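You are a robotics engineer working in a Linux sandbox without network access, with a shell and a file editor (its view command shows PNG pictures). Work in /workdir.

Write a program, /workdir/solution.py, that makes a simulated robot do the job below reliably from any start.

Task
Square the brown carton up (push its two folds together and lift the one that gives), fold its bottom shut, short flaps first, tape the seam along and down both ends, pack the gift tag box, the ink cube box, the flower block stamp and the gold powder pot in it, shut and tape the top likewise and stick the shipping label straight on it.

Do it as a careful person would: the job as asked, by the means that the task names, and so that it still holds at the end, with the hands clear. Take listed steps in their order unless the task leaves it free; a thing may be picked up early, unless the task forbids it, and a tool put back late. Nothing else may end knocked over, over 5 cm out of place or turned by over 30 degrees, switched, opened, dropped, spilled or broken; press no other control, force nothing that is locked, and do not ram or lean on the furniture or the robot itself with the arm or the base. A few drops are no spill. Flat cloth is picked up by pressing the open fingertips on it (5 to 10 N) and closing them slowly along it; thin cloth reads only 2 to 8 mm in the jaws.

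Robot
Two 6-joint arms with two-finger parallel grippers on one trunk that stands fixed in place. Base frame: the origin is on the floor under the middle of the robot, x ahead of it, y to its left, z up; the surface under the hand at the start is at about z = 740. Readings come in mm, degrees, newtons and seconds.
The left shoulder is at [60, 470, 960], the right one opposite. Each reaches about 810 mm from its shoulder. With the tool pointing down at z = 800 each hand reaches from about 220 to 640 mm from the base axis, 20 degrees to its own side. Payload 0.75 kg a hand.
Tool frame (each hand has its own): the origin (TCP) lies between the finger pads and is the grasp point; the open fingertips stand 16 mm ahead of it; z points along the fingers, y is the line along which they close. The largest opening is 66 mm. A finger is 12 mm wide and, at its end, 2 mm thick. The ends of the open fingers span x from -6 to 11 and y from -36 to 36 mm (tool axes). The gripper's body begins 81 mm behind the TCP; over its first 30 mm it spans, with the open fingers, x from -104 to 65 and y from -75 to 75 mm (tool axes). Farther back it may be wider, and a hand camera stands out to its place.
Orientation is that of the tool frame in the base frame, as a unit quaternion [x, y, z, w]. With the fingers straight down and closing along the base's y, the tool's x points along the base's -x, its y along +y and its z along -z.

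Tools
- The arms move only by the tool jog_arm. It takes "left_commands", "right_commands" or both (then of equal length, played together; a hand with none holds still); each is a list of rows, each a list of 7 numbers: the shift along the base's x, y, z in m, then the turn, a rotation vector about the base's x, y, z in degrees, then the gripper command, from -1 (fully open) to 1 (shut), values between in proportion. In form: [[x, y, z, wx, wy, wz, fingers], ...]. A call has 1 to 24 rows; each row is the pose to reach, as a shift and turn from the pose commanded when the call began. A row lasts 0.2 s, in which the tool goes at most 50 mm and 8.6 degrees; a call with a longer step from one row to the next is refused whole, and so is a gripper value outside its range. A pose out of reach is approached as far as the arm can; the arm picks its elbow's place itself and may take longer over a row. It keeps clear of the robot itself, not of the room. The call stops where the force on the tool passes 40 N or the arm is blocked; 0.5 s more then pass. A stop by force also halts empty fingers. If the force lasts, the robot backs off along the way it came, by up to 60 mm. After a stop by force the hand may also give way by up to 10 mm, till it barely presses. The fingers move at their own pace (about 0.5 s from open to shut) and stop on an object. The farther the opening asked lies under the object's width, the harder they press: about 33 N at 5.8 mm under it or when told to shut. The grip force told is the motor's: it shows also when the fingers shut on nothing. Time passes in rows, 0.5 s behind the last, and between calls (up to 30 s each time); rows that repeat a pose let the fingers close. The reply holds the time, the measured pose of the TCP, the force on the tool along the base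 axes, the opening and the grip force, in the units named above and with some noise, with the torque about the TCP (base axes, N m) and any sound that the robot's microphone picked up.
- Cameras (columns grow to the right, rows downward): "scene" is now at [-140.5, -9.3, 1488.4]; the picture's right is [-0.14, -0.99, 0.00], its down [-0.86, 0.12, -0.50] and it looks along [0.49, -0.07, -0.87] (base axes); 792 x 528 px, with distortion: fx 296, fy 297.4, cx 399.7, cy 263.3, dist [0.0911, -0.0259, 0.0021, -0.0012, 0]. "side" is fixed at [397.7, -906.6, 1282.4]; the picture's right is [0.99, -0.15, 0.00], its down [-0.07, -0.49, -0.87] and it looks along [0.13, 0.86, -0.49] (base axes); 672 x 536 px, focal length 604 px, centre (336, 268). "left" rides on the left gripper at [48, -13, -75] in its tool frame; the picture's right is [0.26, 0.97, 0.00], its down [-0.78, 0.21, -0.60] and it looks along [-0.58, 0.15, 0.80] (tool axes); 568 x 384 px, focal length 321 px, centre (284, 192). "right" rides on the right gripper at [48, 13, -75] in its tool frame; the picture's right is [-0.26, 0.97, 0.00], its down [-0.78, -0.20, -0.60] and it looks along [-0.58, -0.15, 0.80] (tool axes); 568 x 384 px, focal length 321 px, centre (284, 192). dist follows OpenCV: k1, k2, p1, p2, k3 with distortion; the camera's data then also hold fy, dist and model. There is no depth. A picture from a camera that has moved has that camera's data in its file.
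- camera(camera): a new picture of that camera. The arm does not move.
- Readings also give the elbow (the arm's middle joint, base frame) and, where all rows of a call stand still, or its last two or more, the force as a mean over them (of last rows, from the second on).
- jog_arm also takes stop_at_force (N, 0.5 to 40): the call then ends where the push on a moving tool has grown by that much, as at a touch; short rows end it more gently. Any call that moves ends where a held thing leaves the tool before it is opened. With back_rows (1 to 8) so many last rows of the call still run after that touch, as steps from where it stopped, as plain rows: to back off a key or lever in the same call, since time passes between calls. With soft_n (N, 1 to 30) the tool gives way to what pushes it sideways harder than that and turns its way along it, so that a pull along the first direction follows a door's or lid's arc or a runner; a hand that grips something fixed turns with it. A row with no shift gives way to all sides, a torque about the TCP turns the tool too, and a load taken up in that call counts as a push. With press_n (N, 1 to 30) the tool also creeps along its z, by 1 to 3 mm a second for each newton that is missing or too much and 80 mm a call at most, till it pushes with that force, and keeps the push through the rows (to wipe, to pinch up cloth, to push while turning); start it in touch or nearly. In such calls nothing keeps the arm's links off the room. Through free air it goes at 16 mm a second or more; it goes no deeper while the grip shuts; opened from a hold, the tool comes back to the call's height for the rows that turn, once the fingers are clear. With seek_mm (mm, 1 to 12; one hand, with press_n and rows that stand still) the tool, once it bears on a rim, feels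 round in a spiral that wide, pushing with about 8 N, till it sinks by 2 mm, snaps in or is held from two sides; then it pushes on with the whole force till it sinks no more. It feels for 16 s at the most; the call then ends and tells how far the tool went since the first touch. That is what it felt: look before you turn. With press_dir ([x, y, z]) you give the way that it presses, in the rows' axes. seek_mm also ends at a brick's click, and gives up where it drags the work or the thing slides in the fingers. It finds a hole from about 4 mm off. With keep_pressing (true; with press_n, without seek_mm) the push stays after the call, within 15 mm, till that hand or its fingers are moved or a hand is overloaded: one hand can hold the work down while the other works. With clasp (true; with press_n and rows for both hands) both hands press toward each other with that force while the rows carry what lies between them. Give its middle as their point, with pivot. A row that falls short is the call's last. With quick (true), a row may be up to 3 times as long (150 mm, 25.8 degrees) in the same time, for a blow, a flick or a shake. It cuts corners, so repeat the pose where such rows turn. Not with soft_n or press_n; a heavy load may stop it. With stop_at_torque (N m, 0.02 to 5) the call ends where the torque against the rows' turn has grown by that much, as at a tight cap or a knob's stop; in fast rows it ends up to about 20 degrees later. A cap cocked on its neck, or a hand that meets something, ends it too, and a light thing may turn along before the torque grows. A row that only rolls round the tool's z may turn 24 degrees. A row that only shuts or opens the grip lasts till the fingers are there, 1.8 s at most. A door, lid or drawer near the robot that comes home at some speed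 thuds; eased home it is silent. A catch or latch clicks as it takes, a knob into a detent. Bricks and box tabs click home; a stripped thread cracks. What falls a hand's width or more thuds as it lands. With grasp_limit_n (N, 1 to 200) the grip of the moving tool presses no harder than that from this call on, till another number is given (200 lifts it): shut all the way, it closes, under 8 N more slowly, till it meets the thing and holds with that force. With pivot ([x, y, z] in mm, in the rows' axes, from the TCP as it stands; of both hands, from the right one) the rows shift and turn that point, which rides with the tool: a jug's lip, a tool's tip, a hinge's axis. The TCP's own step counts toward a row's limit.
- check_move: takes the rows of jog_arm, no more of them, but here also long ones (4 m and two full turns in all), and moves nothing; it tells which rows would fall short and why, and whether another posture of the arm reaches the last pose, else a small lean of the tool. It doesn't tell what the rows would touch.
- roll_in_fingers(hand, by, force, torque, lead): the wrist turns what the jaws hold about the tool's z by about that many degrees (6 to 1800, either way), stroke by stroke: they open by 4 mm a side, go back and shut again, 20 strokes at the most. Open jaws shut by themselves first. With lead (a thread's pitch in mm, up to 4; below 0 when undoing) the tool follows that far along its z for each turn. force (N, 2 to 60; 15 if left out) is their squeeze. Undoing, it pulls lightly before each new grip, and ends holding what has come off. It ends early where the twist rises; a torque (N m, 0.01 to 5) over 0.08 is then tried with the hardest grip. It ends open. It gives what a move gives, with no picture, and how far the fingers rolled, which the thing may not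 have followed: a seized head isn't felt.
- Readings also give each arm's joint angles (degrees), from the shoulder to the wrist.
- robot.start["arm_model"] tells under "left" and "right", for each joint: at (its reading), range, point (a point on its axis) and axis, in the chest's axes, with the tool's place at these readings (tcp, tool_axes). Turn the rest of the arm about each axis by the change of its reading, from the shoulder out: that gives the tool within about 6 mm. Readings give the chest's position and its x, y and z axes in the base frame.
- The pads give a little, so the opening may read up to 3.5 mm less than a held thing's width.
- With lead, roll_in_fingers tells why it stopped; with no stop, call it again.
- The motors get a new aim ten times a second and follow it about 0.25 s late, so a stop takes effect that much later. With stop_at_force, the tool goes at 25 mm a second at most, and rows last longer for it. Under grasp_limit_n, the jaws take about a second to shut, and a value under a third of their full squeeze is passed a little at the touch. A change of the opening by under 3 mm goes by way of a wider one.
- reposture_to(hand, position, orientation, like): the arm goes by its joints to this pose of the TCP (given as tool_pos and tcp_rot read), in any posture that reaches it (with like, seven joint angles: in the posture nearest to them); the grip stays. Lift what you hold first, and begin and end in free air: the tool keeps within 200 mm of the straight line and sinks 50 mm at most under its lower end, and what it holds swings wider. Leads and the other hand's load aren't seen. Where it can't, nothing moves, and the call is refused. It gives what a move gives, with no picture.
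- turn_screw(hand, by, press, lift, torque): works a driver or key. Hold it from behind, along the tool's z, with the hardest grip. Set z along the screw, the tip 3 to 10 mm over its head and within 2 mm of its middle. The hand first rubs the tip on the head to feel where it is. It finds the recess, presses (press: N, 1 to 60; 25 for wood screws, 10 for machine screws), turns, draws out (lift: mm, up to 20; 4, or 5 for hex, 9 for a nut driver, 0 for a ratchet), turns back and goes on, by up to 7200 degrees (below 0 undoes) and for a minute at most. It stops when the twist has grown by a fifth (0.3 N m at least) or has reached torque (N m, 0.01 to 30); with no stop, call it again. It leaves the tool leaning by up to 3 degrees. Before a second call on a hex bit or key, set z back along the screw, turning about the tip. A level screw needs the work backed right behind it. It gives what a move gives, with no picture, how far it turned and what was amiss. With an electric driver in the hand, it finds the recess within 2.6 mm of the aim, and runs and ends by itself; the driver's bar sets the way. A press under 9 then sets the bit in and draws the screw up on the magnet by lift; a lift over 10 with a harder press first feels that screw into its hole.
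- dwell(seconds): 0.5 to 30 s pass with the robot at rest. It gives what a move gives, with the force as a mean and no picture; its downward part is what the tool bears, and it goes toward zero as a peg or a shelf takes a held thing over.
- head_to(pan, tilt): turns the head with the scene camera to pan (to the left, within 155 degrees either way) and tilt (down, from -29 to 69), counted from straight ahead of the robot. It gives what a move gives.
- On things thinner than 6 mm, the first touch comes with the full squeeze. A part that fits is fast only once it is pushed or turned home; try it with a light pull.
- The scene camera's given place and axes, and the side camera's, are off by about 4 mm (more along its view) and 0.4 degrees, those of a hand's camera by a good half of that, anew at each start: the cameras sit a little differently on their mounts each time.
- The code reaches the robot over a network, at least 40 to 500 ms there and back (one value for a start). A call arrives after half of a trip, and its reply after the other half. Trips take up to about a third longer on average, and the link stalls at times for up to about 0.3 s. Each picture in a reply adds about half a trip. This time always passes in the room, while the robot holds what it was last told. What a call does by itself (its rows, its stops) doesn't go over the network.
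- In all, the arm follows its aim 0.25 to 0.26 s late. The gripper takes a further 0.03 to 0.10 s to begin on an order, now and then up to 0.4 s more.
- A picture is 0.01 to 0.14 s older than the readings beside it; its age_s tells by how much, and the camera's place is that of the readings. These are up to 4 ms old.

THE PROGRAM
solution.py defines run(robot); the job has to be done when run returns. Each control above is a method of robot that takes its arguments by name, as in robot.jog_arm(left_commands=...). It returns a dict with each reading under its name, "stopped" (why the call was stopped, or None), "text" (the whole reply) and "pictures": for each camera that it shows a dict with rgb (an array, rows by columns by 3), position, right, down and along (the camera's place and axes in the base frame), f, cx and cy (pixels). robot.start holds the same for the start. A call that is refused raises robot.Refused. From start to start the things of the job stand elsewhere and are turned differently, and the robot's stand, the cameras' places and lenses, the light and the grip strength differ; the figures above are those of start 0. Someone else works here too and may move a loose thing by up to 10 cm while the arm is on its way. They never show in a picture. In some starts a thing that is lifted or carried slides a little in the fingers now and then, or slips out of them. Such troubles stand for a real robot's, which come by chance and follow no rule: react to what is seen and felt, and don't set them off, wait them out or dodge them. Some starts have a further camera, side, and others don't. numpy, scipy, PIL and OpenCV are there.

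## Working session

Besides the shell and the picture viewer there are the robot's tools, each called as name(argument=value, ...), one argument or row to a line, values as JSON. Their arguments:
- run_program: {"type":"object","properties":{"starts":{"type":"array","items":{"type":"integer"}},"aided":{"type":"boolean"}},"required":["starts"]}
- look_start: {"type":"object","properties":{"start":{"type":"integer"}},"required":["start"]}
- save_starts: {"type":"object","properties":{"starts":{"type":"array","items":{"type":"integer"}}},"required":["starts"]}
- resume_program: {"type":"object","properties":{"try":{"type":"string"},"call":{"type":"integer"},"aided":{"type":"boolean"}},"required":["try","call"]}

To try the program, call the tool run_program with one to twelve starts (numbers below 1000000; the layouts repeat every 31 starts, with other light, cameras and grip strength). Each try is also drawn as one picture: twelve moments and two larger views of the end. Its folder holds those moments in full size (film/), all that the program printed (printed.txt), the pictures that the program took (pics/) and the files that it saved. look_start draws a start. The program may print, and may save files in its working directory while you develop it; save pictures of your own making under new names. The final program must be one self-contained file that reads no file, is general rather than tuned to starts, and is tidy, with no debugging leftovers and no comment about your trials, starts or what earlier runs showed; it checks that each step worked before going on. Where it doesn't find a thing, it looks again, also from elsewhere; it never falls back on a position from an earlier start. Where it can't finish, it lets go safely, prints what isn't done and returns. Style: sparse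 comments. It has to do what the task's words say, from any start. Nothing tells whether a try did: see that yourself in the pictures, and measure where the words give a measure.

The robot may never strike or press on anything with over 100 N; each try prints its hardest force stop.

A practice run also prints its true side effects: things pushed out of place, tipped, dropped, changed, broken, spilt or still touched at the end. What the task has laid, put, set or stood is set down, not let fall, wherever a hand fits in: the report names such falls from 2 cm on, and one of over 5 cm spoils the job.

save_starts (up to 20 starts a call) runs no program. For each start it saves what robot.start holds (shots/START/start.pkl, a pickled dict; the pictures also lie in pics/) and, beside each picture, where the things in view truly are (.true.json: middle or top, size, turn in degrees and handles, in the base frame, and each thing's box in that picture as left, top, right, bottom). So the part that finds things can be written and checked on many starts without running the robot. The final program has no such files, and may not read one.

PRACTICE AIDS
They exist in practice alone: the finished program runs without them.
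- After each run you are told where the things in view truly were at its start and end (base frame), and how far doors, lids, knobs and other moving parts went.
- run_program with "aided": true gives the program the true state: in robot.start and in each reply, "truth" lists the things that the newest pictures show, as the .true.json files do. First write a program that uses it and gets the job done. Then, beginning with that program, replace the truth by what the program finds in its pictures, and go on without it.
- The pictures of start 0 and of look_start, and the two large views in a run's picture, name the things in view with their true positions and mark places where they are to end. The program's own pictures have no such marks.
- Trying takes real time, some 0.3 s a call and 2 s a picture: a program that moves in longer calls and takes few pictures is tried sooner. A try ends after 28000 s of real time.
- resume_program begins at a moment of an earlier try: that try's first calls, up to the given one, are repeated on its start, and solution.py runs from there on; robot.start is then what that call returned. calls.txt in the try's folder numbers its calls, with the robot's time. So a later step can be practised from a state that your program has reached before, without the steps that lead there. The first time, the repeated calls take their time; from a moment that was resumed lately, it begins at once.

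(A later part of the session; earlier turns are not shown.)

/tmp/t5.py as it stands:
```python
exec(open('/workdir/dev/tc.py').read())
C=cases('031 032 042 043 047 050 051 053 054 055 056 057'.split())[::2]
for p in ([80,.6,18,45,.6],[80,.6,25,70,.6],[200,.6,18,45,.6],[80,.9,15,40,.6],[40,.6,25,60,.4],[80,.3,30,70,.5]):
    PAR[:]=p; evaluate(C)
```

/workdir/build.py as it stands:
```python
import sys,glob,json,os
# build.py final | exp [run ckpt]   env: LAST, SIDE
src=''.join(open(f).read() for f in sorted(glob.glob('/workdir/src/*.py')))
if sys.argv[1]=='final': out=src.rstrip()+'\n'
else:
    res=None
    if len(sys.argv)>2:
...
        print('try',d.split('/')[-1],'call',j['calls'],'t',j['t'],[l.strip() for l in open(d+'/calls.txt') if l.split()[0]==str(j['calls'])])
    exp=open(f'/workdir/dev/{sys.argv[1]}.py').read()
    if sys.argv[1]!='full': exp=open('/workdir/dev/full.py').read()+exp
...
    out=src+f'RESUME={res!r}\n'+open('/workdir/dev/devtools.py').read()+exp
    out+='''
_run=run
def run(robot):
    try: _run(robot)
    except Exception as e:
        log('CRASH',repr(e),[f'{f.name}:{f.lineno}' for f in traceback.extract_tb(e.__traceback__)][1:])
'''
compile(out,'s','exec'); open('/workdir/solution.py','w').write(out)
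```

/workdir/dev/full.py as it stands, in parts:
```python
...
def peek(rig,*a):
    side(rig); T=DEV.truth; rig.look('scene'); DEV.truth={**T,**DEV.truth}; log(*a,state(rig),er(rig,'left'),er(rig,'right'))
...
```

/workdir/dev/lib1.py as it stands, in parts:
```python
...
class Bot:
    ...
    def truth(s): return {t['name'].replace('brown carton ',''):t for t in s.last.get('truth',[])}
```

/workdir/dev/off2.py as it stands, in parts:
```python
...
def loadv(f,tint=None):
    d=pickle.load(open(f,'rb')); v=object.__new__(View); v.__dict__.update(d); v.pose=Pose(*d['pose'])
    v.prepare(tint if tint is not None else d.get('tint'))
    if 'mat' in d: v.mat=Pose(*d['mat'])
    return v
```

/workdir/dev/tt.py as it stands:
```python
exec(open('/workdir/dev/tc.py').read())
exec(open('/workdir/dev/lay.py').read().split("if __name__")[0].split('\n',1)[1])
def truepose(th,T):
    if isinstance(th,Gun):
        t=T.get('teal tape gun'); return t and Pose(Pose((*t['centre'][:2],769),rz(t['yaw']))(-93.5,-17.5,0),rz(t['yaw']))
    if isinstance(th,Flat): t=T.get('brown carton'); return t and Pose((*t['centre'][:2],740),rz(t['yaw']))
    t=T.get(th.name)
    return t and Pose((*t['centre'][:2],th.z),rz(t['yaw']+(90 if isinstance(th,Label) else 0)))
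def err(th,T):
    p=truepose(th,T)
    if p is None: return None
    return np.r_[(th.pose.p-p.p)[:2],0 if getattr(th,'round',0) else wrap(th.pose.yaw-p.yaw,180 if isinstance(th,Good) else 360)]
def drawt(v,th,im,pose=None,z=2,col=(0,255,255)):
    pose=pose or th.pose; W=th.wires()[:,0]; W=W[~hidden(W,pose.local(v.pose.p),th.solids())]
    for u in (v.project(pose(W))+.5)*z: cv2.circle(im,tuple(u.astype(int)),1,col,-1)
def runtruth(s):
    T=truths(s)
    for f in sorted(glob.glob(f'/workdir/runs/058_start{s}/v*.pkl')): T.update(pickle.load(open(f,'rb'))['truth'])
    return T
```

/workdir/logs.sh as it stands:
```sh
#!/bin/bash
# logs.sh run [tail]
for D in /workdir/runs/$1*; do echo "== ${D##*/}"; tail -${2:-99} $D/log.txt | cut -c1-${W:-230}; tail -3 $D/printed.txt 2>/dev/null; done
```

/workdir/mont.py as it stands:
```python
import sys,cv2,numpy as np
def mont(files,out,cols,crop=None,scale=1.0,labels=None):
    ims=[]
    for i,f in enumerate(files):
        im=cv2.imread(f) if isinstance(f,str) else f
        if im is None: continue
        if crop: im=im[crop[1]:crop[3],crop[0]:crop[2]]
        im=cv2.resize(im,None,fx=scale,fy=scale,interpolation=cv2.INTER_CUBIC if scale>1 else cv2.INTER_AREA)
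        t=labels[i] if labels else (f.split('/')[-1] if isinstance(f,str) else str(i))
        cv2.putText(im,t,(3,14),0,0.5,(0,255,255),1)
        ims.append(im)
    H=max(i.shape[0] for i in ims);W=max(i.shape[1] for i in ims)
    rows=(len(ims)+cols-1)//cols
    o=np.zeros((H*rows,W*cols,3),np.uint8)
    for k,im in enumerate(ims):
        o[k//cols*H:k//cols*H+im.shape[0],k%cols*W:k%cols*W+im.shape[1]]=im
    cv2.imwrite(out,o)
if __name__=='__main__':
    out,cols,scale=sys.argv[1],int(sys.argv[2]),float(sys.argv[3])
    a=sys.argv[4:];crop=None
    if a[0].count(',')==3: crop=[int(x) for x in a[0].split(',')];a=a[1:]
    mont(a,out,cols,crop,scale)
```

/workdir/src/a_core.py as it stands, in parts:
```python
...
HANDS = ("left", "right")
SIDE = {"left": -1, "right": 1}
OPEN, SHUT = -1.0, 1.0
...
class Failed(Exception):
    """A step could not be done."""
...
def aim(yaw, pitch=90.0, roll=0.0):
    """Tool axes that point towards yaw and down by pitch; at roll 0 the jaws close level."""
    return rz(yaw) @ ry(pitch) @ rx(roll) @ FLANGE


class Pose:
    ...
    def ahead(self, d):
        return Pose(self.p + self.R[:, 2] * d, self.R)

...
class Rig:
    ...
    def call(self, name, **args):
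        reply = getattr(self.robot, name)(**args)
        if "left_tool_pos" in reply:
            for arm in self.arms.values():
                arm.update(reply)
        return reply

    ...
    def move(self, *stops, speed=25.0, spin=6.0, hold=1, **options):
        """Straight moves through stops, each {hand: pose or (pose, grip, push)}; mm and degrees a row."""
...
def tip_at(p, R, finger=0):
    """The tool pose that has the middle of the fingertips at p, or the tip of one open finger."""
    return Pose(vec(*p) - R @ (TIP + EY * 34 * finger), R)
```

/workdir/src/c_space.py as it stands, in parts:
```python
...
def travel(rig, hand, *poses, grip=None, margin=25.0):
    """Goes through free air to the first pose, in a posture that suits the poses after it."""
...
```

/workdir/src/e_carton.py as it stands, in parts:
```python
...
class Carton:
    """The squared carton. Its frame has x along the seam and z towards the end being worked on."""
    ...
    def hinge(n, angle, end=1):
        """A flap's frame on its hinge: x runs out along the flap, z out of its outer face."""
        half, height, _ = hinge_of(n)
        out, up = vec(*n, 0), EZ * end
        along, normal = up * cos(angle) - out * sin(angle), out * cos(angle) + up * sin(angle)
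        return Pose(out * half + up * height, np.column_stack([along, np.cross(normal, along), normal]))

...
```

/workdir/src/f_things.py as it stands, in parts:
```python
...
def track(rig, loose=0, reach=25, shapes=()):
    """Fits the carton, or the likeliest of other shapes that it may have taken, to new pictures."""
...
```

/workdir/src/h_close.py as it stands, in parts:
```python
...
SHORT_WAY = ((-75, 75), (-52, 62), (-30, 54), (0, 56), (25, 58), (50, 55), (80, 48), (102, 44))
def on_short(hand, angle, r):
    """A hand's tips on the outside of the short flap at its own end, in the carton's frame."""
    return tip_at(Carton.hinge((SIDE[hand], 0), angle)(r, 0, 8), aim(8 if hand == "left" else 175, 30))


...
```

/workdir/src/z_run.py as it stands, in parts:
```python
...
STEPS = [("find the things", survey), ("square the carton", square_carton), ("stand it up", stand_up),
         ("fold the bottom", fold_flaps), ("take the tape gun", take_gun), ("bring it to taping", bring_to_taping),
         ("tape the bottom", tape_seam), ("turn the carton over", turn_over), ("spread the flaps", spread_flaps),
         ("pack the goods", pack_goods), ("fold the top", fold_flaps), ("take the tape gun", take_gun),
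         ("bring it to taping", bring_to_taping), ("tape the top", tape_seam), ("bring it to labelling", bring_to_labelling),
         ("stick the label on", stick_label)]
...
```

View /workdir/v/a.png

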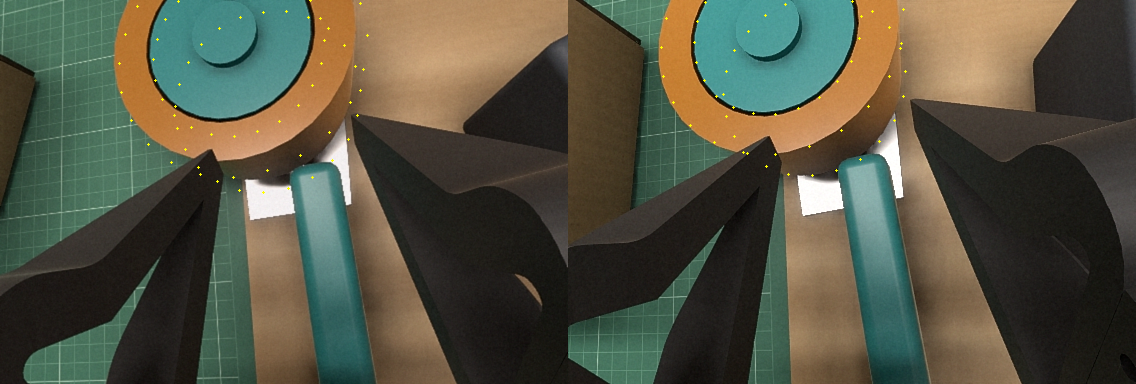

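```bash
cd /workdir; sed -i '1i import os' dev/t5.py; python3 dev/t5.py | sed 's/np.float64//g'
```

```text
067_start2 5 q 0.79 85.0 [-1.   0.   3.5] [0. 9. 0.] tilt 100.0 (100, array([-2.6,  1.7, -1.7])) 0.3
067_start27 5 q 0.67 101.0 [-5.  0.  5.] [ 0.  1. -0.] tilt 91.9 (91, array([-7.1,  2.4,  3.8])) 0.2
067_start27 12 q 0.64 82.0 [1.5 0.  3.5] [-0.  1. -0.] tilt 90.0 (89, array([-2. ,  3.6,  3. ])) 0.1
067_start3 5 q 0.72 99.0 [-6.  0.  1.] [-0.  1.  0.] tilt 90.5 (90, array([-4.7,  6.4, -5.4])) 0.3
067_start5 5 q 0.76 98.0 [-2.5  0.   1. ] [-0.   0.5  0. ] tilt 90.2 (90, array([-2.6,  2.8,  1.2])) 0.2
067_start5 12 q 0.75 89.0 [-2.5 -0.   1. ] [-0.  1.  0.] tilt 90.7 (90, array([-3.9,  2.1,  0. ])) 0.2
065_start1 5 q 0.7 105.0 [-5.   0.   2.5] [-0.  4.  0.] tilt 95.0 (95, array([-5.6,  4.3, -0.4])) 0.3
```

View /workdir/v/a.png

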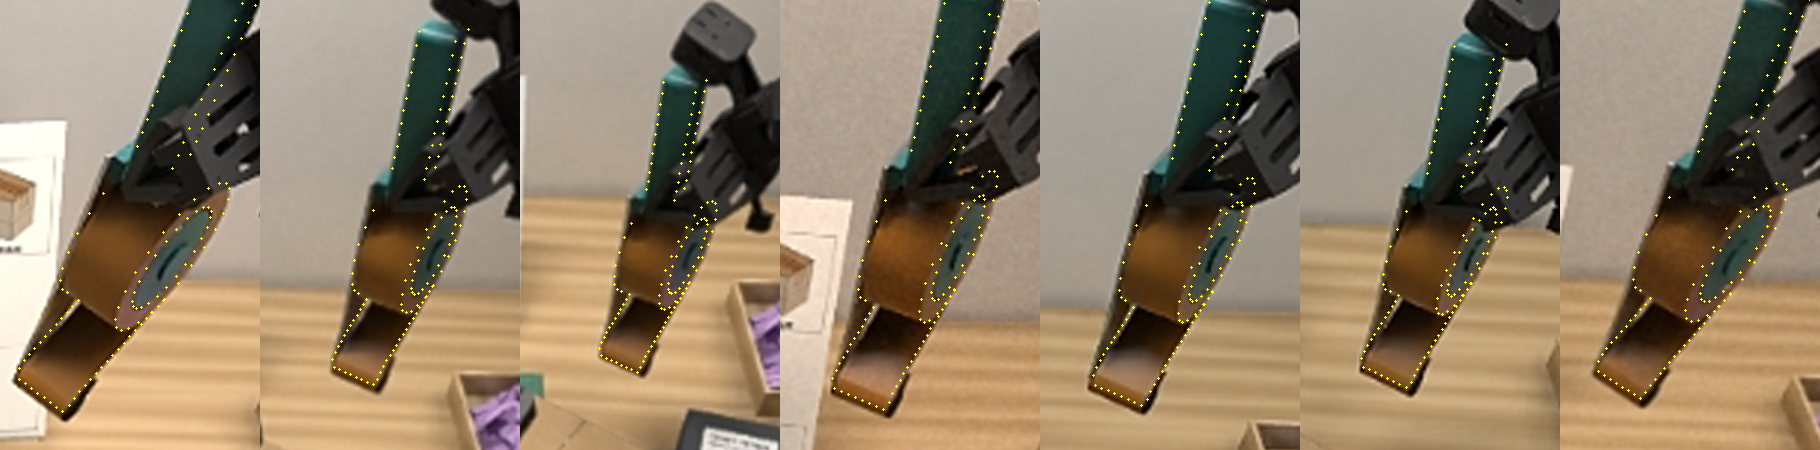

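```bash
cd /workdir; python3 - <<'E'
exec(open('/workdir/dev/tt.py').read())
v=loadv('/workdir/runs/067_start3/v328_scene.pkl'); p,R,w,q=v.arms['left']; print(p,R.round(2),w); print(v.truth.get('flower block stamp'))
E
python3 mont.py v/a.png 2 3 0,180,200,330 runs/067_start3/v327_side.jpg; python3 mont.py v/b.png 2 1 runs/067_start3/v320_left.jpg v/a.png
cat > dev/x1.py <<'E'
def fold_flaps(rig):
    box = rig.things["carton"]
    way = [p for p in SHORT_WAY if p[0] > -40]
    for h in HANDS:
        poses = [box.pose @ on_short(h, *p) for p in way]
        travel(rig, h, poses[0].ahead(-20), *poses, grip=SHUT, margin=15)
    U = track(rig, 15).pose
    rig.move(*[{h: U @ on_short(h, *p) for h in HANDS} for p in way], speed=10); peek(rig,102)
    for a,r in ((115,36),(128,32),(140,30)):
        rig.move({h: U @ tip_at(Carton.hinge((SIDE[h], 0), a)(r, 0, 6), aim(8 if h == "left" else 175, 45)) for h in HANDS}, speed=6); peek(rig,a)
    rig.call('dwell',seconds=15)
    rig.move({h: U @ on_short(h, 80,50) for h in HANDS},{h: U @ on_short(h, 50,50).ahead(-40) for h in HANDS}, speed=10); peek(rig,'free')
    rig.call('dwell',seconds=15); peek(rig,'later')
    raise Failed('end')
STEPS[3]=('x',fold_flaps)
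E
python3 build.py x1 067_start0 2
```

```text
[396.8 446.7 774.9] [[ 0.9 -0.3 -0.4]
 [-0.1 -0.9  0.4]
 [-0.4 -0.3 -0.9]] 45.1
{'name': 'flower block stamp', 'centre': [389.0, 451.0, 762.0], 'size': [62.0, 42.0, 27.0], 'yaw': -16.0, 'tilt': 1, 'foot_top_z': [748.0, 775.0]}
try 067_start0 call 85 t 186.5 ['85 189.0 s camera']
```

View /workdir/v/b.png

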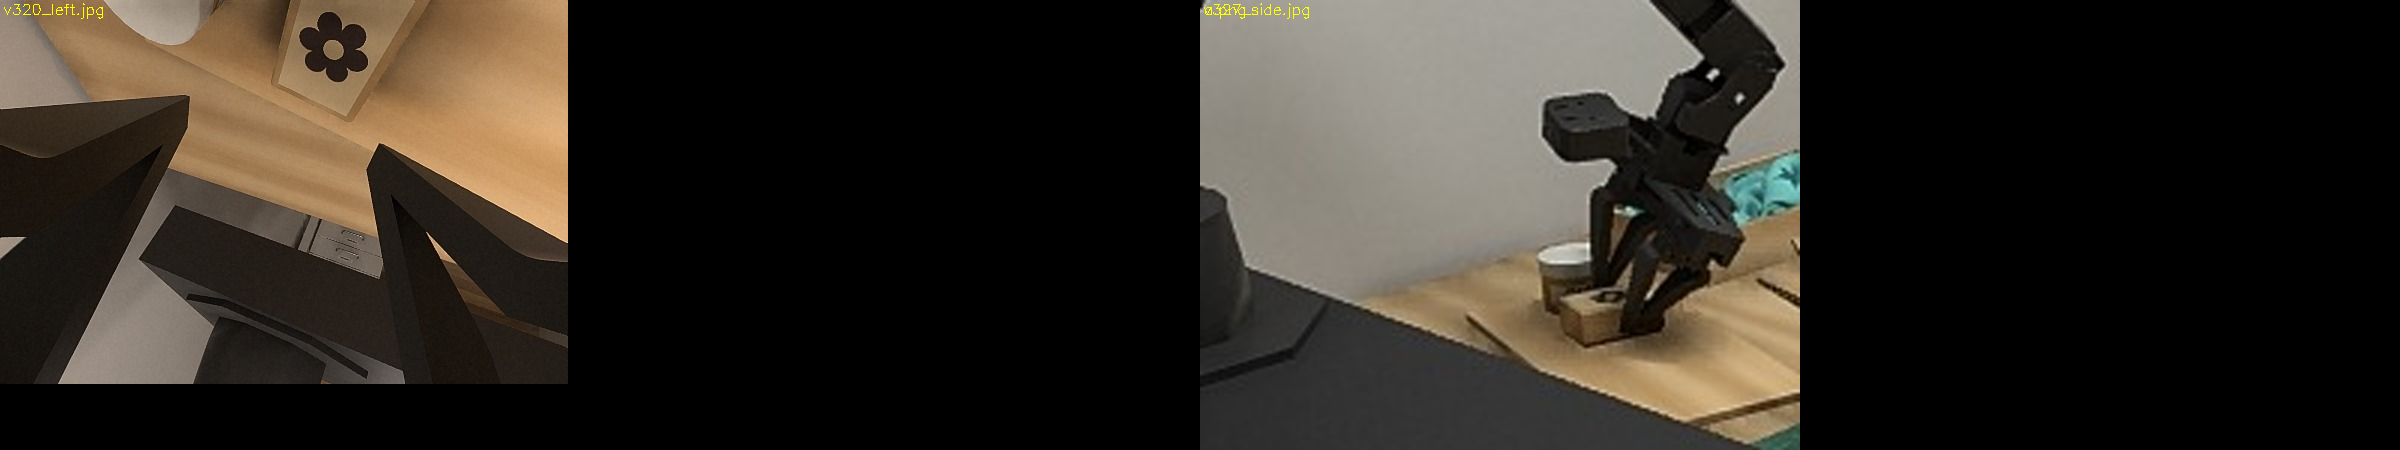

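resume_program(
  try="067_start0",
  call=85,
  aided=true,
)

```text
start 0: the program ran to its end; ended at 248 s after 25 calls; force stops 0; side effects: none; picture: runs/068_start0/film.png
truly, at the start (base frame, mm): brown carton middle [510.0, 61.0, 742.0], turned -95.0 degrees; gift tag box middle [416.0, 313.0, 763.0], turned -30.0 degrees; brown carton inside top [470.0, 65.0, 818.0], turned -95.0 degrees; ink cube box middle [381.0, 253.0, 761.0], turned -30.0 degrees; flower block stamp middle [453.0, 377.0, 761.0], turned -30.0 degrees; gold powder pot middle [489.0, 439.0, 768.0], turned -30.0 degrees; shipping label middle [464.0, -466.0, 815.0], turned -106.0 degrees; order board middle [435.0, 346.0, 744.0], turned -30.0 degrees; brown carton back bottom flap middle [414.0, -81.0, 751.0], turned to 0.0 degrees (shut 90.0, open 0.0); brown carton right bottom flap middle [415.0, -111.0, 744.0], turned to -0.0 degrees (shut 90.0, open 0.0); brown carton front bottom flap middle [426.0, 68.0, 742.0], turned to 0.0 degrees (shut 90.0, open 0.0); brown carton left bottom flap middle [433.0, 98.0, 748.0], turned to 0.0 degrees (shut 90.0, open 0.0); brown carton back wall middle [497.0, -88.0, 751.0], turned to 178.0 degrees (shut 90.0, open 0.0); brown carton right wall middle [495.0, -118.0, 744.0], turned to 2.0 degrees (shut 90.0, open 0.0); brown carton left wall middle [512.0, 91.0, 748.0], turned to 2.0 degrees (shut 90.0, open 0.0); brown carton back top flap middle [581.0, -95.0, 751.0], turned to 0.0 degrees (shut 90.0, open 0.0)
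truly, at the end (base frame, mm): brown carton middle [322.0, 15.0, 861.0], turned -91.0 degrees; gift tag box middle [416.0, 313.0, 763.0], turned -30.0 degrees; brown carton inside top [398.0, 14.0, 901.0], turned -91.0 degrees; ink cube box middle [380.0, 253.0, 761.0], turned -30.0 degrees; flower block stamp middle [453.0, 377.0, 761.0], turned -30.0 degrees; gold powder pot middle [489.0, 439.0, 768.0], turned -30.0 degrees; shipping label middle [464.0, -466.0, 815.0], turned -106.0 degrees; brown carton right bottom flap middle [398.0, -58.0, 916.0], turned to 71.0 degrees (shut 90.0, open 0.0); brown carton left bottom flap middle [399.0, 83.0, 914.0], turned to 73.5 degrees (shut 90.0, open 0.0); brown carton right wall middle [397.0, -94.0, 861.0], turned to 88.8 degrees (shut 90.0, open 0.0); brown carton left wall middle [400.0, 120.0, 861.0], turned to 88.8 degrees (shut 90.0, open 0.0); brown carton front bottom flap middle [322.0, 15.0, 945.0], turned to 0.0 degrees (shut 90.0, open 0.0); brown carton back bottom flap middle [475.0, 10.0, 945.0], turned to 0.2 degrees (shut 90.0, open 0.0); brown carton back wall middle [475.0, 10.0, 861.0], turned to 91.2 degrees (shut 90.0, open 0.0); brown carton right top flap middle [397.0, -94.0, 782.0], turned to -0.0 degrees (shut 90.0, open 0.0); brown carton left top flap middle [400.0, 120.0, 782.0], turned to 0.0 degrees (shut 90.0, open 0.0)
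truly, parts that move: brown carton back bottom flap turns from 90 (shut) to 0 (open) degrees: 0 at the start, -1.6 to 1.3 on the way, 0.2 at the end; brown carton right bottom flap turns from 90 (shut) to 0 (open) degrees: -0 at the start, -0.6 to 118.4 on the way, 71 at the end; brown carton front bottom flap turns from 90 (shut) to 0 (open) degrees: 0 at the start, -0.1 to 0.3 on the way, 0 at the end; brown carton left bottom flap turns from 90 (shut) to 0 (open) degrees: 0 at the start, -0.4 to 122.3 on the way, 73.5 at the end; brown carton back wall turns from 90 (shut) to 0 (open) degrees: 178 at the start, 45 to 178 on the way, 91.2 at the end; brown carton right wall turns from 90 (shut) to 0 (open) degrees: 2 at the start, 2 to 135 on the way, 88.8 at the end; brown carton left wall turns from 90 (shut) to 0 (open) degrees: 2 at the start, 2 to 92 on the way, 88.8 at the end; brown carton back top flap turns from 90 (shut) to 0 (open) degrees: 0 at the start, 0 to 0 on the way, -0 at the end
```

```bash
cd /workdir; ./logs.sh 068
```

```text
== 068_start0
[89 198s] fold_flaps:2360 q0.57 n219 d1 box [400.  15.] y-89 s4 [-3, 0, 0, -3] err [ 2.8 -1.  -0.2] [ 0. -0.  2.] true [0, 1, 0, 0] th88
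[92 205s] 102 box [400.  15.] y-89 s4 [-3, 0, 0, -3] err [ 1.6  1.9 -0.2] [-0. -0.  3.] true [93, 95, 0, 0] th89 le[ 0.1 -1.8  6.4] F[ 1 -2  8] re[1.9 0.7 5.2] F[3 2 7]
[95 207s] 115 box [400.  15.] y-89 s4 [-3, 0, 0, -3] err [ 0.8  1.9 -0.2] [-0.  0.  3.] true [100, 100, 0, 0] th89 le[ 2.  -2.7  9.8] F[0 0 0] re[ 1.9  2.2 10.4] F[-2 -2  0]
[98 209s] 128 box [400.  15.] y-89 s4 [-3, 0, 0, -3] err [ 0.8  1.9 -0.2] [-0.  0.  3.] true [111, 108, 0, 0] th89 le[-0.  -4.3 10.5] F[ 6 -7  3] re[ 0.2  3.6 11.8] F[8 7 2]
[101 211s] 140 box [400.  15.] y-89 s4 [-3, 0, 0, -3] err [ 0.8  1.9 -0.2] [-0.  0.  3.] true [119, 116, 0, 0] th89 le[ 1.  -4.2 12. ] F[ 5 -7  4] re[ 0.4  4.8 13.3] F[7 8 4]
[105 230s] free box [400.  15.] y-89 s4 [-3, 0, 0, -3] err [ 1.1  1.9 -0.2] [-0. -0.  2.] true [73, 71, 0, 0] th89 le[-0.  -0.3 -1.1] F[ 8 -6 -3] re[-1.   0.6 -0.3] F[ 8  6 -3]
[108 246s] later box [400.  15.] y-89 s4 [-3, 0, 0, -3] err [ 1.1  1.9 -0.2] [-0. -0.  2.] true [73, 71, 0, 0] th89 le[-2.   0.9 -0.3] F[ 4 -2 -3] re[-2.2 -0.7  0.8] F[ 3  2 -3]
[108 246s] FAILED x end ['fold_flaps:2367'] le[-2.   0.9 -0.3] F[ 4 -2 -3] re[-2.2 -0.7  0.8] F[ 3  2 -3]
[110 246s] box [400.  15.] y-89 s4 [-3, 0, 0, -3] err [ 1.1  1.9 -0.2] [-0. -0.  2.] true [73, 71, 0, 0] th89
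```

```bash
cd /workdir; grep -hE "close_in|pack_goods" runs/067*/log.txt | grep -vE " d[0-3] " | cut -c1-160; for s in 5 27; do grep -A7 "DONE 9" runs/067_start$s/log.txt | cut -c1-190; done; for s in 0 2 3 5 12 27; do echo "== $s"; sed -n '1,/DONE 2/p' runs/067_start$s/log.txt | grep -v still_there | cut -c1-150; done
```

```text
[155 365s] close_in:1447 tape gun True [ 482.  -124.9] 4 d7 true ([479.0, -124.0, 769.0], 4.0)
[397 898s] close_in:1447 tape gun True [ 488.4 -124.8] 5 d7 true ([484.0, -124.0, 769.0], 4.0)
[175 400s] close_in:1447 tape gun True [ 430.2 -229.1] 3 d4 true ([422.0, -231.0, 769.0], 3.0)
[273 638s] pack_goods:2085 gift tag box True [375.7 379.4] 164 d8 true ([369.0, 379.0, 763.0], -16.0)
[273 638s] pack_goods:2085 ink cube box True [354.3 313.4] 166 d11 true ([350.0, 313.0, 761.0], -14.0)
[273 638s] pack_goods:2085 flower block stamp True [392.6 450. ] -18 d9 true ([389.0, 450.0, 761.0], -16.0)
[273 638s] pack_goods:2085 gold powder pot True [412.3 519.9] 4 d8 true ([409.0, 519.0, 768.0], -16.0)
[326 734s] FAILED pack the goods the flower block stamp was not gripped ['pack_goods:2088', 'pack:2063', 'require:25'] le[-0.7  1.6  0. ] F[ 1 -1  8] re[-3.3  0
[375 977s] close_in:1447 tape gun True [ 435.6 -183.9] 7 d4 true ([435.0, -185.0, 769.0], 6.0)
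[324 848s] DONE 9 pack the goods real 1479
[329 860s] fold_flaps:1766 q0.63 n355 d0 box [390.  31.] y-101 s0 [-57, -57, -54, -45] err [ 2.8 -0.4 -0.2] [0. 0. 0.] true [-54, -54, '?', '?'] th90
[335 878s] fold_long_flaps:1724 q0.62 n264 d1 box [390.  30.] y-102 s0 [43, 100, -54, -42] err [ 1.4 -0.4 -0.4] [-0.  0. -0.] true [44, 98, -52, -47] th90
[341 893s] pinch_flap:1704 q0.53 n234 d1 box [391.  30.] y-102 s0 [95, 98, -54, -42] err [ 2.5 -0.1 -0.4] [ 0. -0.  0.] true [95, 95, -52, -47] th90
[351 920s] pinch_flap:1704 q0.64 n228 d3 box [389.  28.] y-102 s0 [87, 90, -54, 70] err [ 1.1 -1.4 -0.1] [ 0.  0. -0.] true [88, 88, -52, 69] th90
[362 951s] fold_long_flaps:1750 q0.72 n173 d1 box [388.  27.] y-103 s0 [93, 93, 33, 70] err [-1.5 -1.3 -0.2] [-0. -0.  0.] true [88, 88, 29, 70] th90
[369 964s] fold_long_flaps:1756 q0.64 n221 d3 box [386.  24.] y-103 s0 [93, 93, 84, 84] err [-3.4 -3.8 -0.3] [-0. -0. -1.] true [90, 90, 90, 89] th90
[369 964s] DONE 10 fold the top real 1700
[347 783s] DONE 9 pack the goods real 1366
[352 794s] fold_flaps:1766 q0.53 n352 d0 box [369.  51.] y-102 s0 [-57, -57, -54, -45] err [ 6.  -1.2 -0.2] [ 0.  0. -0.] true [-54, -52, -49, '?'] th90
[358 811s] fold_long_flaps:1724 q0.52 n262 d2 box [367.  51.] y-102 s0 [43, 97, -51, -39] err [ 4.  -1.  -0.3] [ 0. -0. -0.] true [41, 95, -49, -48] th90
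[365 825s] pinch_flap:1704 q0.47 n229 d1 box [367.  51.] y-102 s0 [95, 98, -51, -45] err [ 3.4 -1.7 -0.4] [ 0. -0. -0.] true [95, 95, -49, -48] th90
[375 849s] pinch_flap:1704 q0.58 n235 d2 box [366.  49.] y-102 s0 [93, 87, -51, 70] err [ 3.  -1.1 -0.3] [ 0. -0. -0.] true [88, 88, -49, 69] th90
[386 877s] fold_long_flaps:1750 q0.58 n187 d2 box [366.  48.] y-103 s0 [96, 96, 36, 70] err [ 0.4 -2.8 -0.2] [-0. -0. -1.] true [88, 88, 29, 70] th90
[393 888s] fold_long_flaps:1756 q0.51 n214 d2 box [364.  47.] y-103 s0 [93, 93, 81, 84] err [-1.5 -3.8 -0.2] [-0. -0. -0.] true [90, 90, 90, 90] th90
[393 888s] DONE 10 fold the top real 1589
== 0
[34 52s] DONE 0 find the things real 89
[53 90s] <genexpr>:1420 True [30, 11, 29] flat [519.4  61.7] y-96 a14 true ([518.0, 60.0, 742.0], -97.0) [12.6, 12.6]
[72 159s] DONE 1 square the carton real 275
[76 170s] stand_up:1647 q0.48 n178 d0 box [542.  78.] y-93 s0 [0, 0, 0, 0] err [ 6.3  3.  -0.1] [ 1. -0.  1.] true [1, 1, 0, 0] th92
[85 186s] stand_up:1656 q0.65 n225 d6 box [400.  14.] y-89 s4 [-3, 3, 0, -3] err [ 3.  -1.6 -0.2] [-0.  0.  2.] true [0, 1, 0, 0] th88
[85 186s] DONE 2 stand it up real 320
== 2
[34 55s] DONE 0 find the things real 95
[47 88s] <genexpr>:1420 True [61, 32, 63] flat [499.1  68.7] y-91 a2 true None []
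[66 128s] <genexpr>:1420 True [38, 5, 38] flat [508.8  69.1] y-95 a16 true ([507.0, 66.0, 742.0], -93.0) [13.9, 13.9]
[85 203s] DONE 1 square the carton real 332
[90 219s] stand_up:1647 q0.49 n185 d4 box [527.  84.] y-92 s-4 [0, 0, 0, 0] err [ 2.   1.6 -0.2] [ 1. -0. -0.] true [0, 1, 0, 0] th92
[99 238s] stand_up:1656 q0.72 n225 d4 box [441.  64.] y-90 s0 [-3, 3, 0, -3] err [-1.3  2.8 -0.2] [-0. -0. -0.] true [0, 1, 0, 0] th88
[99 238s] DONE 2 stand it up real 383
== 3
[34 56s] DONE 0 find the things real 89
[34 56s] choose to square the carton 0.6
[48 92s] <genexpr>:1420 True [72, 34, 73] flat [432.5  86.3] y-123 a2 true ([424.0, 86.0, 742.0], -124.0) []
[48 92s] choose to square the carton 0.6
[62 125s] <genexpr>:1420 True [52, 23, 51] flat [462.5 138.4] y-83 a2 true None []
[83 169s] <genexpr>:1420 True [24, -2, 24] flat [463.3 138.2] y-85 a16 true ([461.0, 139.0, 742.0], -85.0) [13.2, 13.2]
[105 248s] DONE 1 square the carton real 397
[110 264s] stand_up:1647 q0.55 n177 d3 box [479. 155.] y-82 s-4 [0, 0, 0, 0] err [ 8.4  1.5 -0.6] [ 1.  0. -0.] true [1, 1, 0, 0] th92
[119 280s] stand_up:1656 q0.72 n224 d3 box [442.  63.] y-91 s0 [0, 0, 0, -6] err [ 4.5  1.5 -0.2] [-0. -0. -0.] true [0, 1, 0, 0] th89
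[119 280s] DONE 2 stand it up real 450
== 5
[34 70s] DONE 0 find the things real 102
[34 70s] choose to square the carton 0.8
[48 110s] <genexpr>:1420 True [47, 18, 46] flat [486.9 178.4] y-92 a2 true ([484.0, 178.0, 742.0], -92.0) []
[67 153s] <genexpr>:1420 True [39, -1, 40] flat [487.4 177.3] y-93 a16 true ([489.0, 179.0, 742.0], -93.0) [13.6, 13.6]
[86 231s] DONE 1 square the carton real 358
[86 231s] choose to stand the carton up 0.7
[90 248s] stand_up:1647 q0.59 n216 d2 box [500. 202.] y-87 s-4 [0, 0, 0, 0] err [ 2.  -1.5 -0.4] [ 1.  0. -0.] true [0, 1, 0, 0] th92
[98 265s] stand_up:1656 q0.69 n220 d3 box [441.  63.] y-90 s0 [-3, 0, 0, -3] err [-0.6 -0.2 -0.3] [-0. -0. -0.] true [0, 1, 0, 0] th88
[98 265s] DONE 2 stand it up real 413
== 12
[36 59s] DONE 0 find the things real 98
[50 96s] <genexpr>:1420 True [52, 13, 51] flat [495.5 137.6] y-92 a2 true None []
[71 138s] <genexpr>:1420 True [36, -2, 37] flat [497.9 136. ] y-94 a16 true ([497.0, 139.0, 742.0], -93.0) [13.6, 13.6]
[85 190s] <genexpr>:1420 True [53, 6, 52] flat [497.7 139.7] y-90 a6 true ([497.0, 142.0, 742.0], -90.0) []
[104 248s] <genexpr>:1420 True [35, -5, 35] flat [503.2 140.4] y-91 a14 true ([501.0, 142.0, 742.0], -90.0) [13.2, 13.2]
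[124 320s] DONE 1 square the carton real 522
[128 332s] stand_up:1647 q0.50 n186 d1 box [512. 164.] y-87 s0 [0, 0, 0, 0] err [ 4.2  0.9 -0.2] [1. 0. 0.] true [0, 1, 0, 0] th92
[137 348s] stand_up:1656 q0.69 n222 d1 box [441.  59.] y-91 s0 [-3, 0, 0, -3] err [ 1.2 -1.7 -0.2] [-0. -0. -1.] true [0, 1, 0, 0] th88
[137 348s] DONE 2 stand it up real 572
== 27
[34 52s] DONE 0 find the things real 88
[34 52s] choose to square the carton 0.4
[49 88s] <genexpr>:1420 True [47, 28, 46] flat [479.3 213.3] y-91 a2 true ([470.0, 214.0, 742.0], -91.0) [2.0]
[69 126s] <genexpr>:1420 True [34, 15, 33] flat [482.7 211.9] y-93 a13 true ([479.0, 212.0, 742.0], -92.0) [13.2, 13.2]
[90 203s] DONE 1 square the carton real 330
[94 214s] stand_up:1647 q0.44 n219 d2 box [508. 229.] y-90 s-4 [0, 0, 0, 0] err [ 5.8 -2.4 -0.4] [ 1.  0. -1.] true [0, 1, 0, 0] th92
[102 230s] stand_up:1656 q0.63 n223 d6 box [438.  85.] y-82 s0 [0, 0, 0, -6] err [-0.  -1.5 -0.2] [-0. -0. -1.] true [0, 1, 0, 0] th88
[102 230s] DONE 2 stand it up real 371
```

```bash
cd /workdir; ls; wc -l src/*; cat build.py; cat dev/full.py
```

```text
build.py
dev
last.sh
logs.sh
mont.py
pics
runs
shots
solution.py
src
start0
v
  429 src/a_core.py
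  318 src/b_view.py
  231 src/c_space.py
  156 src/d_match.py
   69 src/e_carton.py
  268 src/f_things.py
  187 src/g_square.py
  115 src/h_close.py
  166 src/i_tape.py
  154 src/j_pack.py
   81 src/k_label.py
   18 src/z_run.py
 2192 total
import sys,glob,json,os
# build.py final | exp [run ckpt]   env: LAST, SIDE
src=''.join(open(f).read() for f in sorted(glob.glob('/workdir/src/*.py')))
if sys.argv[1]=='final': out=src.rstrip()+'\n'
else:
    res=None
    if len(sys.argv)>2:
        d=sorted(glob.glob(f'/workdir/runs/{sys.argv[2]}*'))[0]; res=open(f'{d}/ck_{sys.argv[3]}.json').read(); j=json.loads(res)
        print('try',d.split('/')[-1],'call',j['calls'],'t',j['t'],[l.strip() for l in open(d+'/calls.txt') if l.split()[0]==str(j['calls'])])
    exp=open(f'/workdir/dev/{sys.argv[1]}.py').read()
    if sys.argv[1]!='full': exp=open('/workdir/dev/full.py').read()+exp
    exp=exp.replace('%FIRST%','0').replace('%LAST%',os.environ.get('LAST','99')).replace('%MAXC%',os.environ.get('MAXC','900')).replace('%SIDE%',os.environ.get('SIDE','1'))
    out=src+f'RESUME={res!r}\n'+open('/workdir/dev/devtools.py').read()+exp
    out+='''
_run=run
def run(robot):
    try: _run(robot)
    except Exception as e:
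        log('CRASH',repr(e),[f'{f.name}:{f.lineno}' for f in traceback.extract_tb(e.__traceback__)][1:])
'''
compile(out,'s','exec'); open('/workdir/solution.py','w').write(out)
FIRST,LAST=%FIRST%,%LAST%
def state(rig):
    """belief against truth"""
    box=rig.things.get('carton'); T=DEV.truth
    if isinstance(box,Flat):
        t=T.get('brown carton'); th=[T[n]['now'] for n in ('left wall','right wall') if n in T]
        return f"flat {box.pose.p[:2]} y{box.pose.yaw:.0f} a{box.angle:.0f} true {t and (t['centre'],t['yaw'])} {th}"
    if box is None: return ''
    out=f"box {box.pose.p[:2].round()} y{box.pose.yaw:.0f} s{box.shear} {[int(box.flaps[n,1]) for n in (LEFT,RIGHT,FRONT,BACK)]}"
    if sum('flap' in k or 'wall' in k for k in T)>=3:
        B=truebox(); M=B.R.T@box.pose.R; flip=np.round(M)
        if abs(abs(np.linalg.det(flip))-1)<.1:
            fl=[]
            for n in (LEFT,RIGHT,FRONT,BACK):
                m=flip@vec(*n,1); k=f"{NAMES.get((round(m[0]),round(m[1])))} {'bottom' if m[2]>0 else 'top'} flap"; fl.append(int(T[k]['now']) if k in T else '?')
            th=[T[n]['now'] for n in ('left wall','right wall') if n in T]
            out+=f" err {box.pose.p-B.p} {turn_of(box.pose.R@(B.R@flip).T).round()} true {fl} th{round(th[0]) if th else '?'}"
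        else: out+=f' LOST {B.p} {turn_of(B.R)}'
    return out
def caller():
    f=sys._getframe(2); return f'{f.f_code.co_name}:{f.f_lineno}'
import sys
_track=track; _fit=Carton.fit
def _dfit(self,*a):
    r=_fit(self,*a); DEV.q=f'q{r[1]:.2f} n{r[2]:.0f}'; return r
Carton.fit=_dfit
def track(rig,*a,**k):
    before=rig.things['carton'].pose
    try: return _track(rig,*a,**k)
    finally:
        T=DEV.truth
        if SIDEPICS: side(rig); DEV.truth={**DEV.truth,**T}
        log(caller(),DEV.q,f"d{before.apart(rig.things['carton'].pose)[0]:.0f}",state(rig)); mark(rig)
def mark(rig):
    json.dump({'calls':DEV.calls,'t':DEV.t,'state':enc({'rig':rig,'next':DEV.step})},open(f'ck_t{DEV.calls}.json','w'))
def peek(rig,*a):
    side(rig); T=DEV.truth; rig.look('scene'); DEV.truth={**T,**DEV.truth}; log(*a,state(rig),er(rig,'left'),er(rig,'right'))
DEV.step=0
_ffind=Flat.find
def _dffind(self,views,*a):
    ok=_ffind(self,views,*a); 
    if DEV.rig.things.get('carton') is self:
        T=DEV.truth
        if SIDEPICS: side(DEV.rig); DEV.truth={**DEV.truth,**T}
        log(caller(),ok,self.fits,state(DEV.rig))
        if ok and 'genexpr' in caller(): mark(DEV.rig)
    return ok
Flat.find=_dffind
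_tfind=Thing.find
def _dtfind(self,views,*a):
    before=self.pose; ok=_tfind(self,views,*a); t=DEV.truth.get({'tape gun':'teal tape gun'}.get(self.name,self.name))
    if before is not None or not ok:
        log(caller(),self.name,ok,self.pose and (self.pose(93.5,17.5,0) if isinstance(self,Gun) else self.pose.p)[:2],self.pose and round(self.pose.yaw),before and f'd{before.apart(self.pose)[0]:.0f}','true',t and (t['centre'],t['yaw']))
    return ok
Thing.find=_dtfind
_choose=choose
def choose(options,rate,purpose):
    c=_choose(options,rate,purpose); r=min(rate(c))
    if r<0.8: log('choose',purpose,round(r,1))
    return c
SIDEPICS=%SIDE%
MAXC=%MAXC%
_mcall=Rig.call
class Enough(Exception): pass
def _gcall(self,name,**a):
    if DEV.calls>MAXC: raise Enough()
    return _mcall(self,name,**a)
Rig.call=_gcall
def run(robot):
    S=restore(robot); rig=DEV.rig=S['rig'] if S else Rig(robot); first=S['next'] if S else 0
    for i in range(first,min(LAST+1,len(STEPS))):
        name,step=STEPS[i]; DEV.step=i
        try: step(rig)
        except Failed as e:
            log('FAILED',name,e,[f'{f.name}:{f.lineno}' for f in traceback.extract_tb(e.__traceback__)][1:],er(rig,'left'),er(rig,'right')); side(rig); rig.look('scene'); log(state(rig)); return
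        log('DONE',i,name,'real',round(time.time()-_T0)); json.dump({'calls':DEV.calls,'t':DEV.t,'state':enc({'rig':rig,'next':i+1})},open(f'ck_{i}.json','w'))
```

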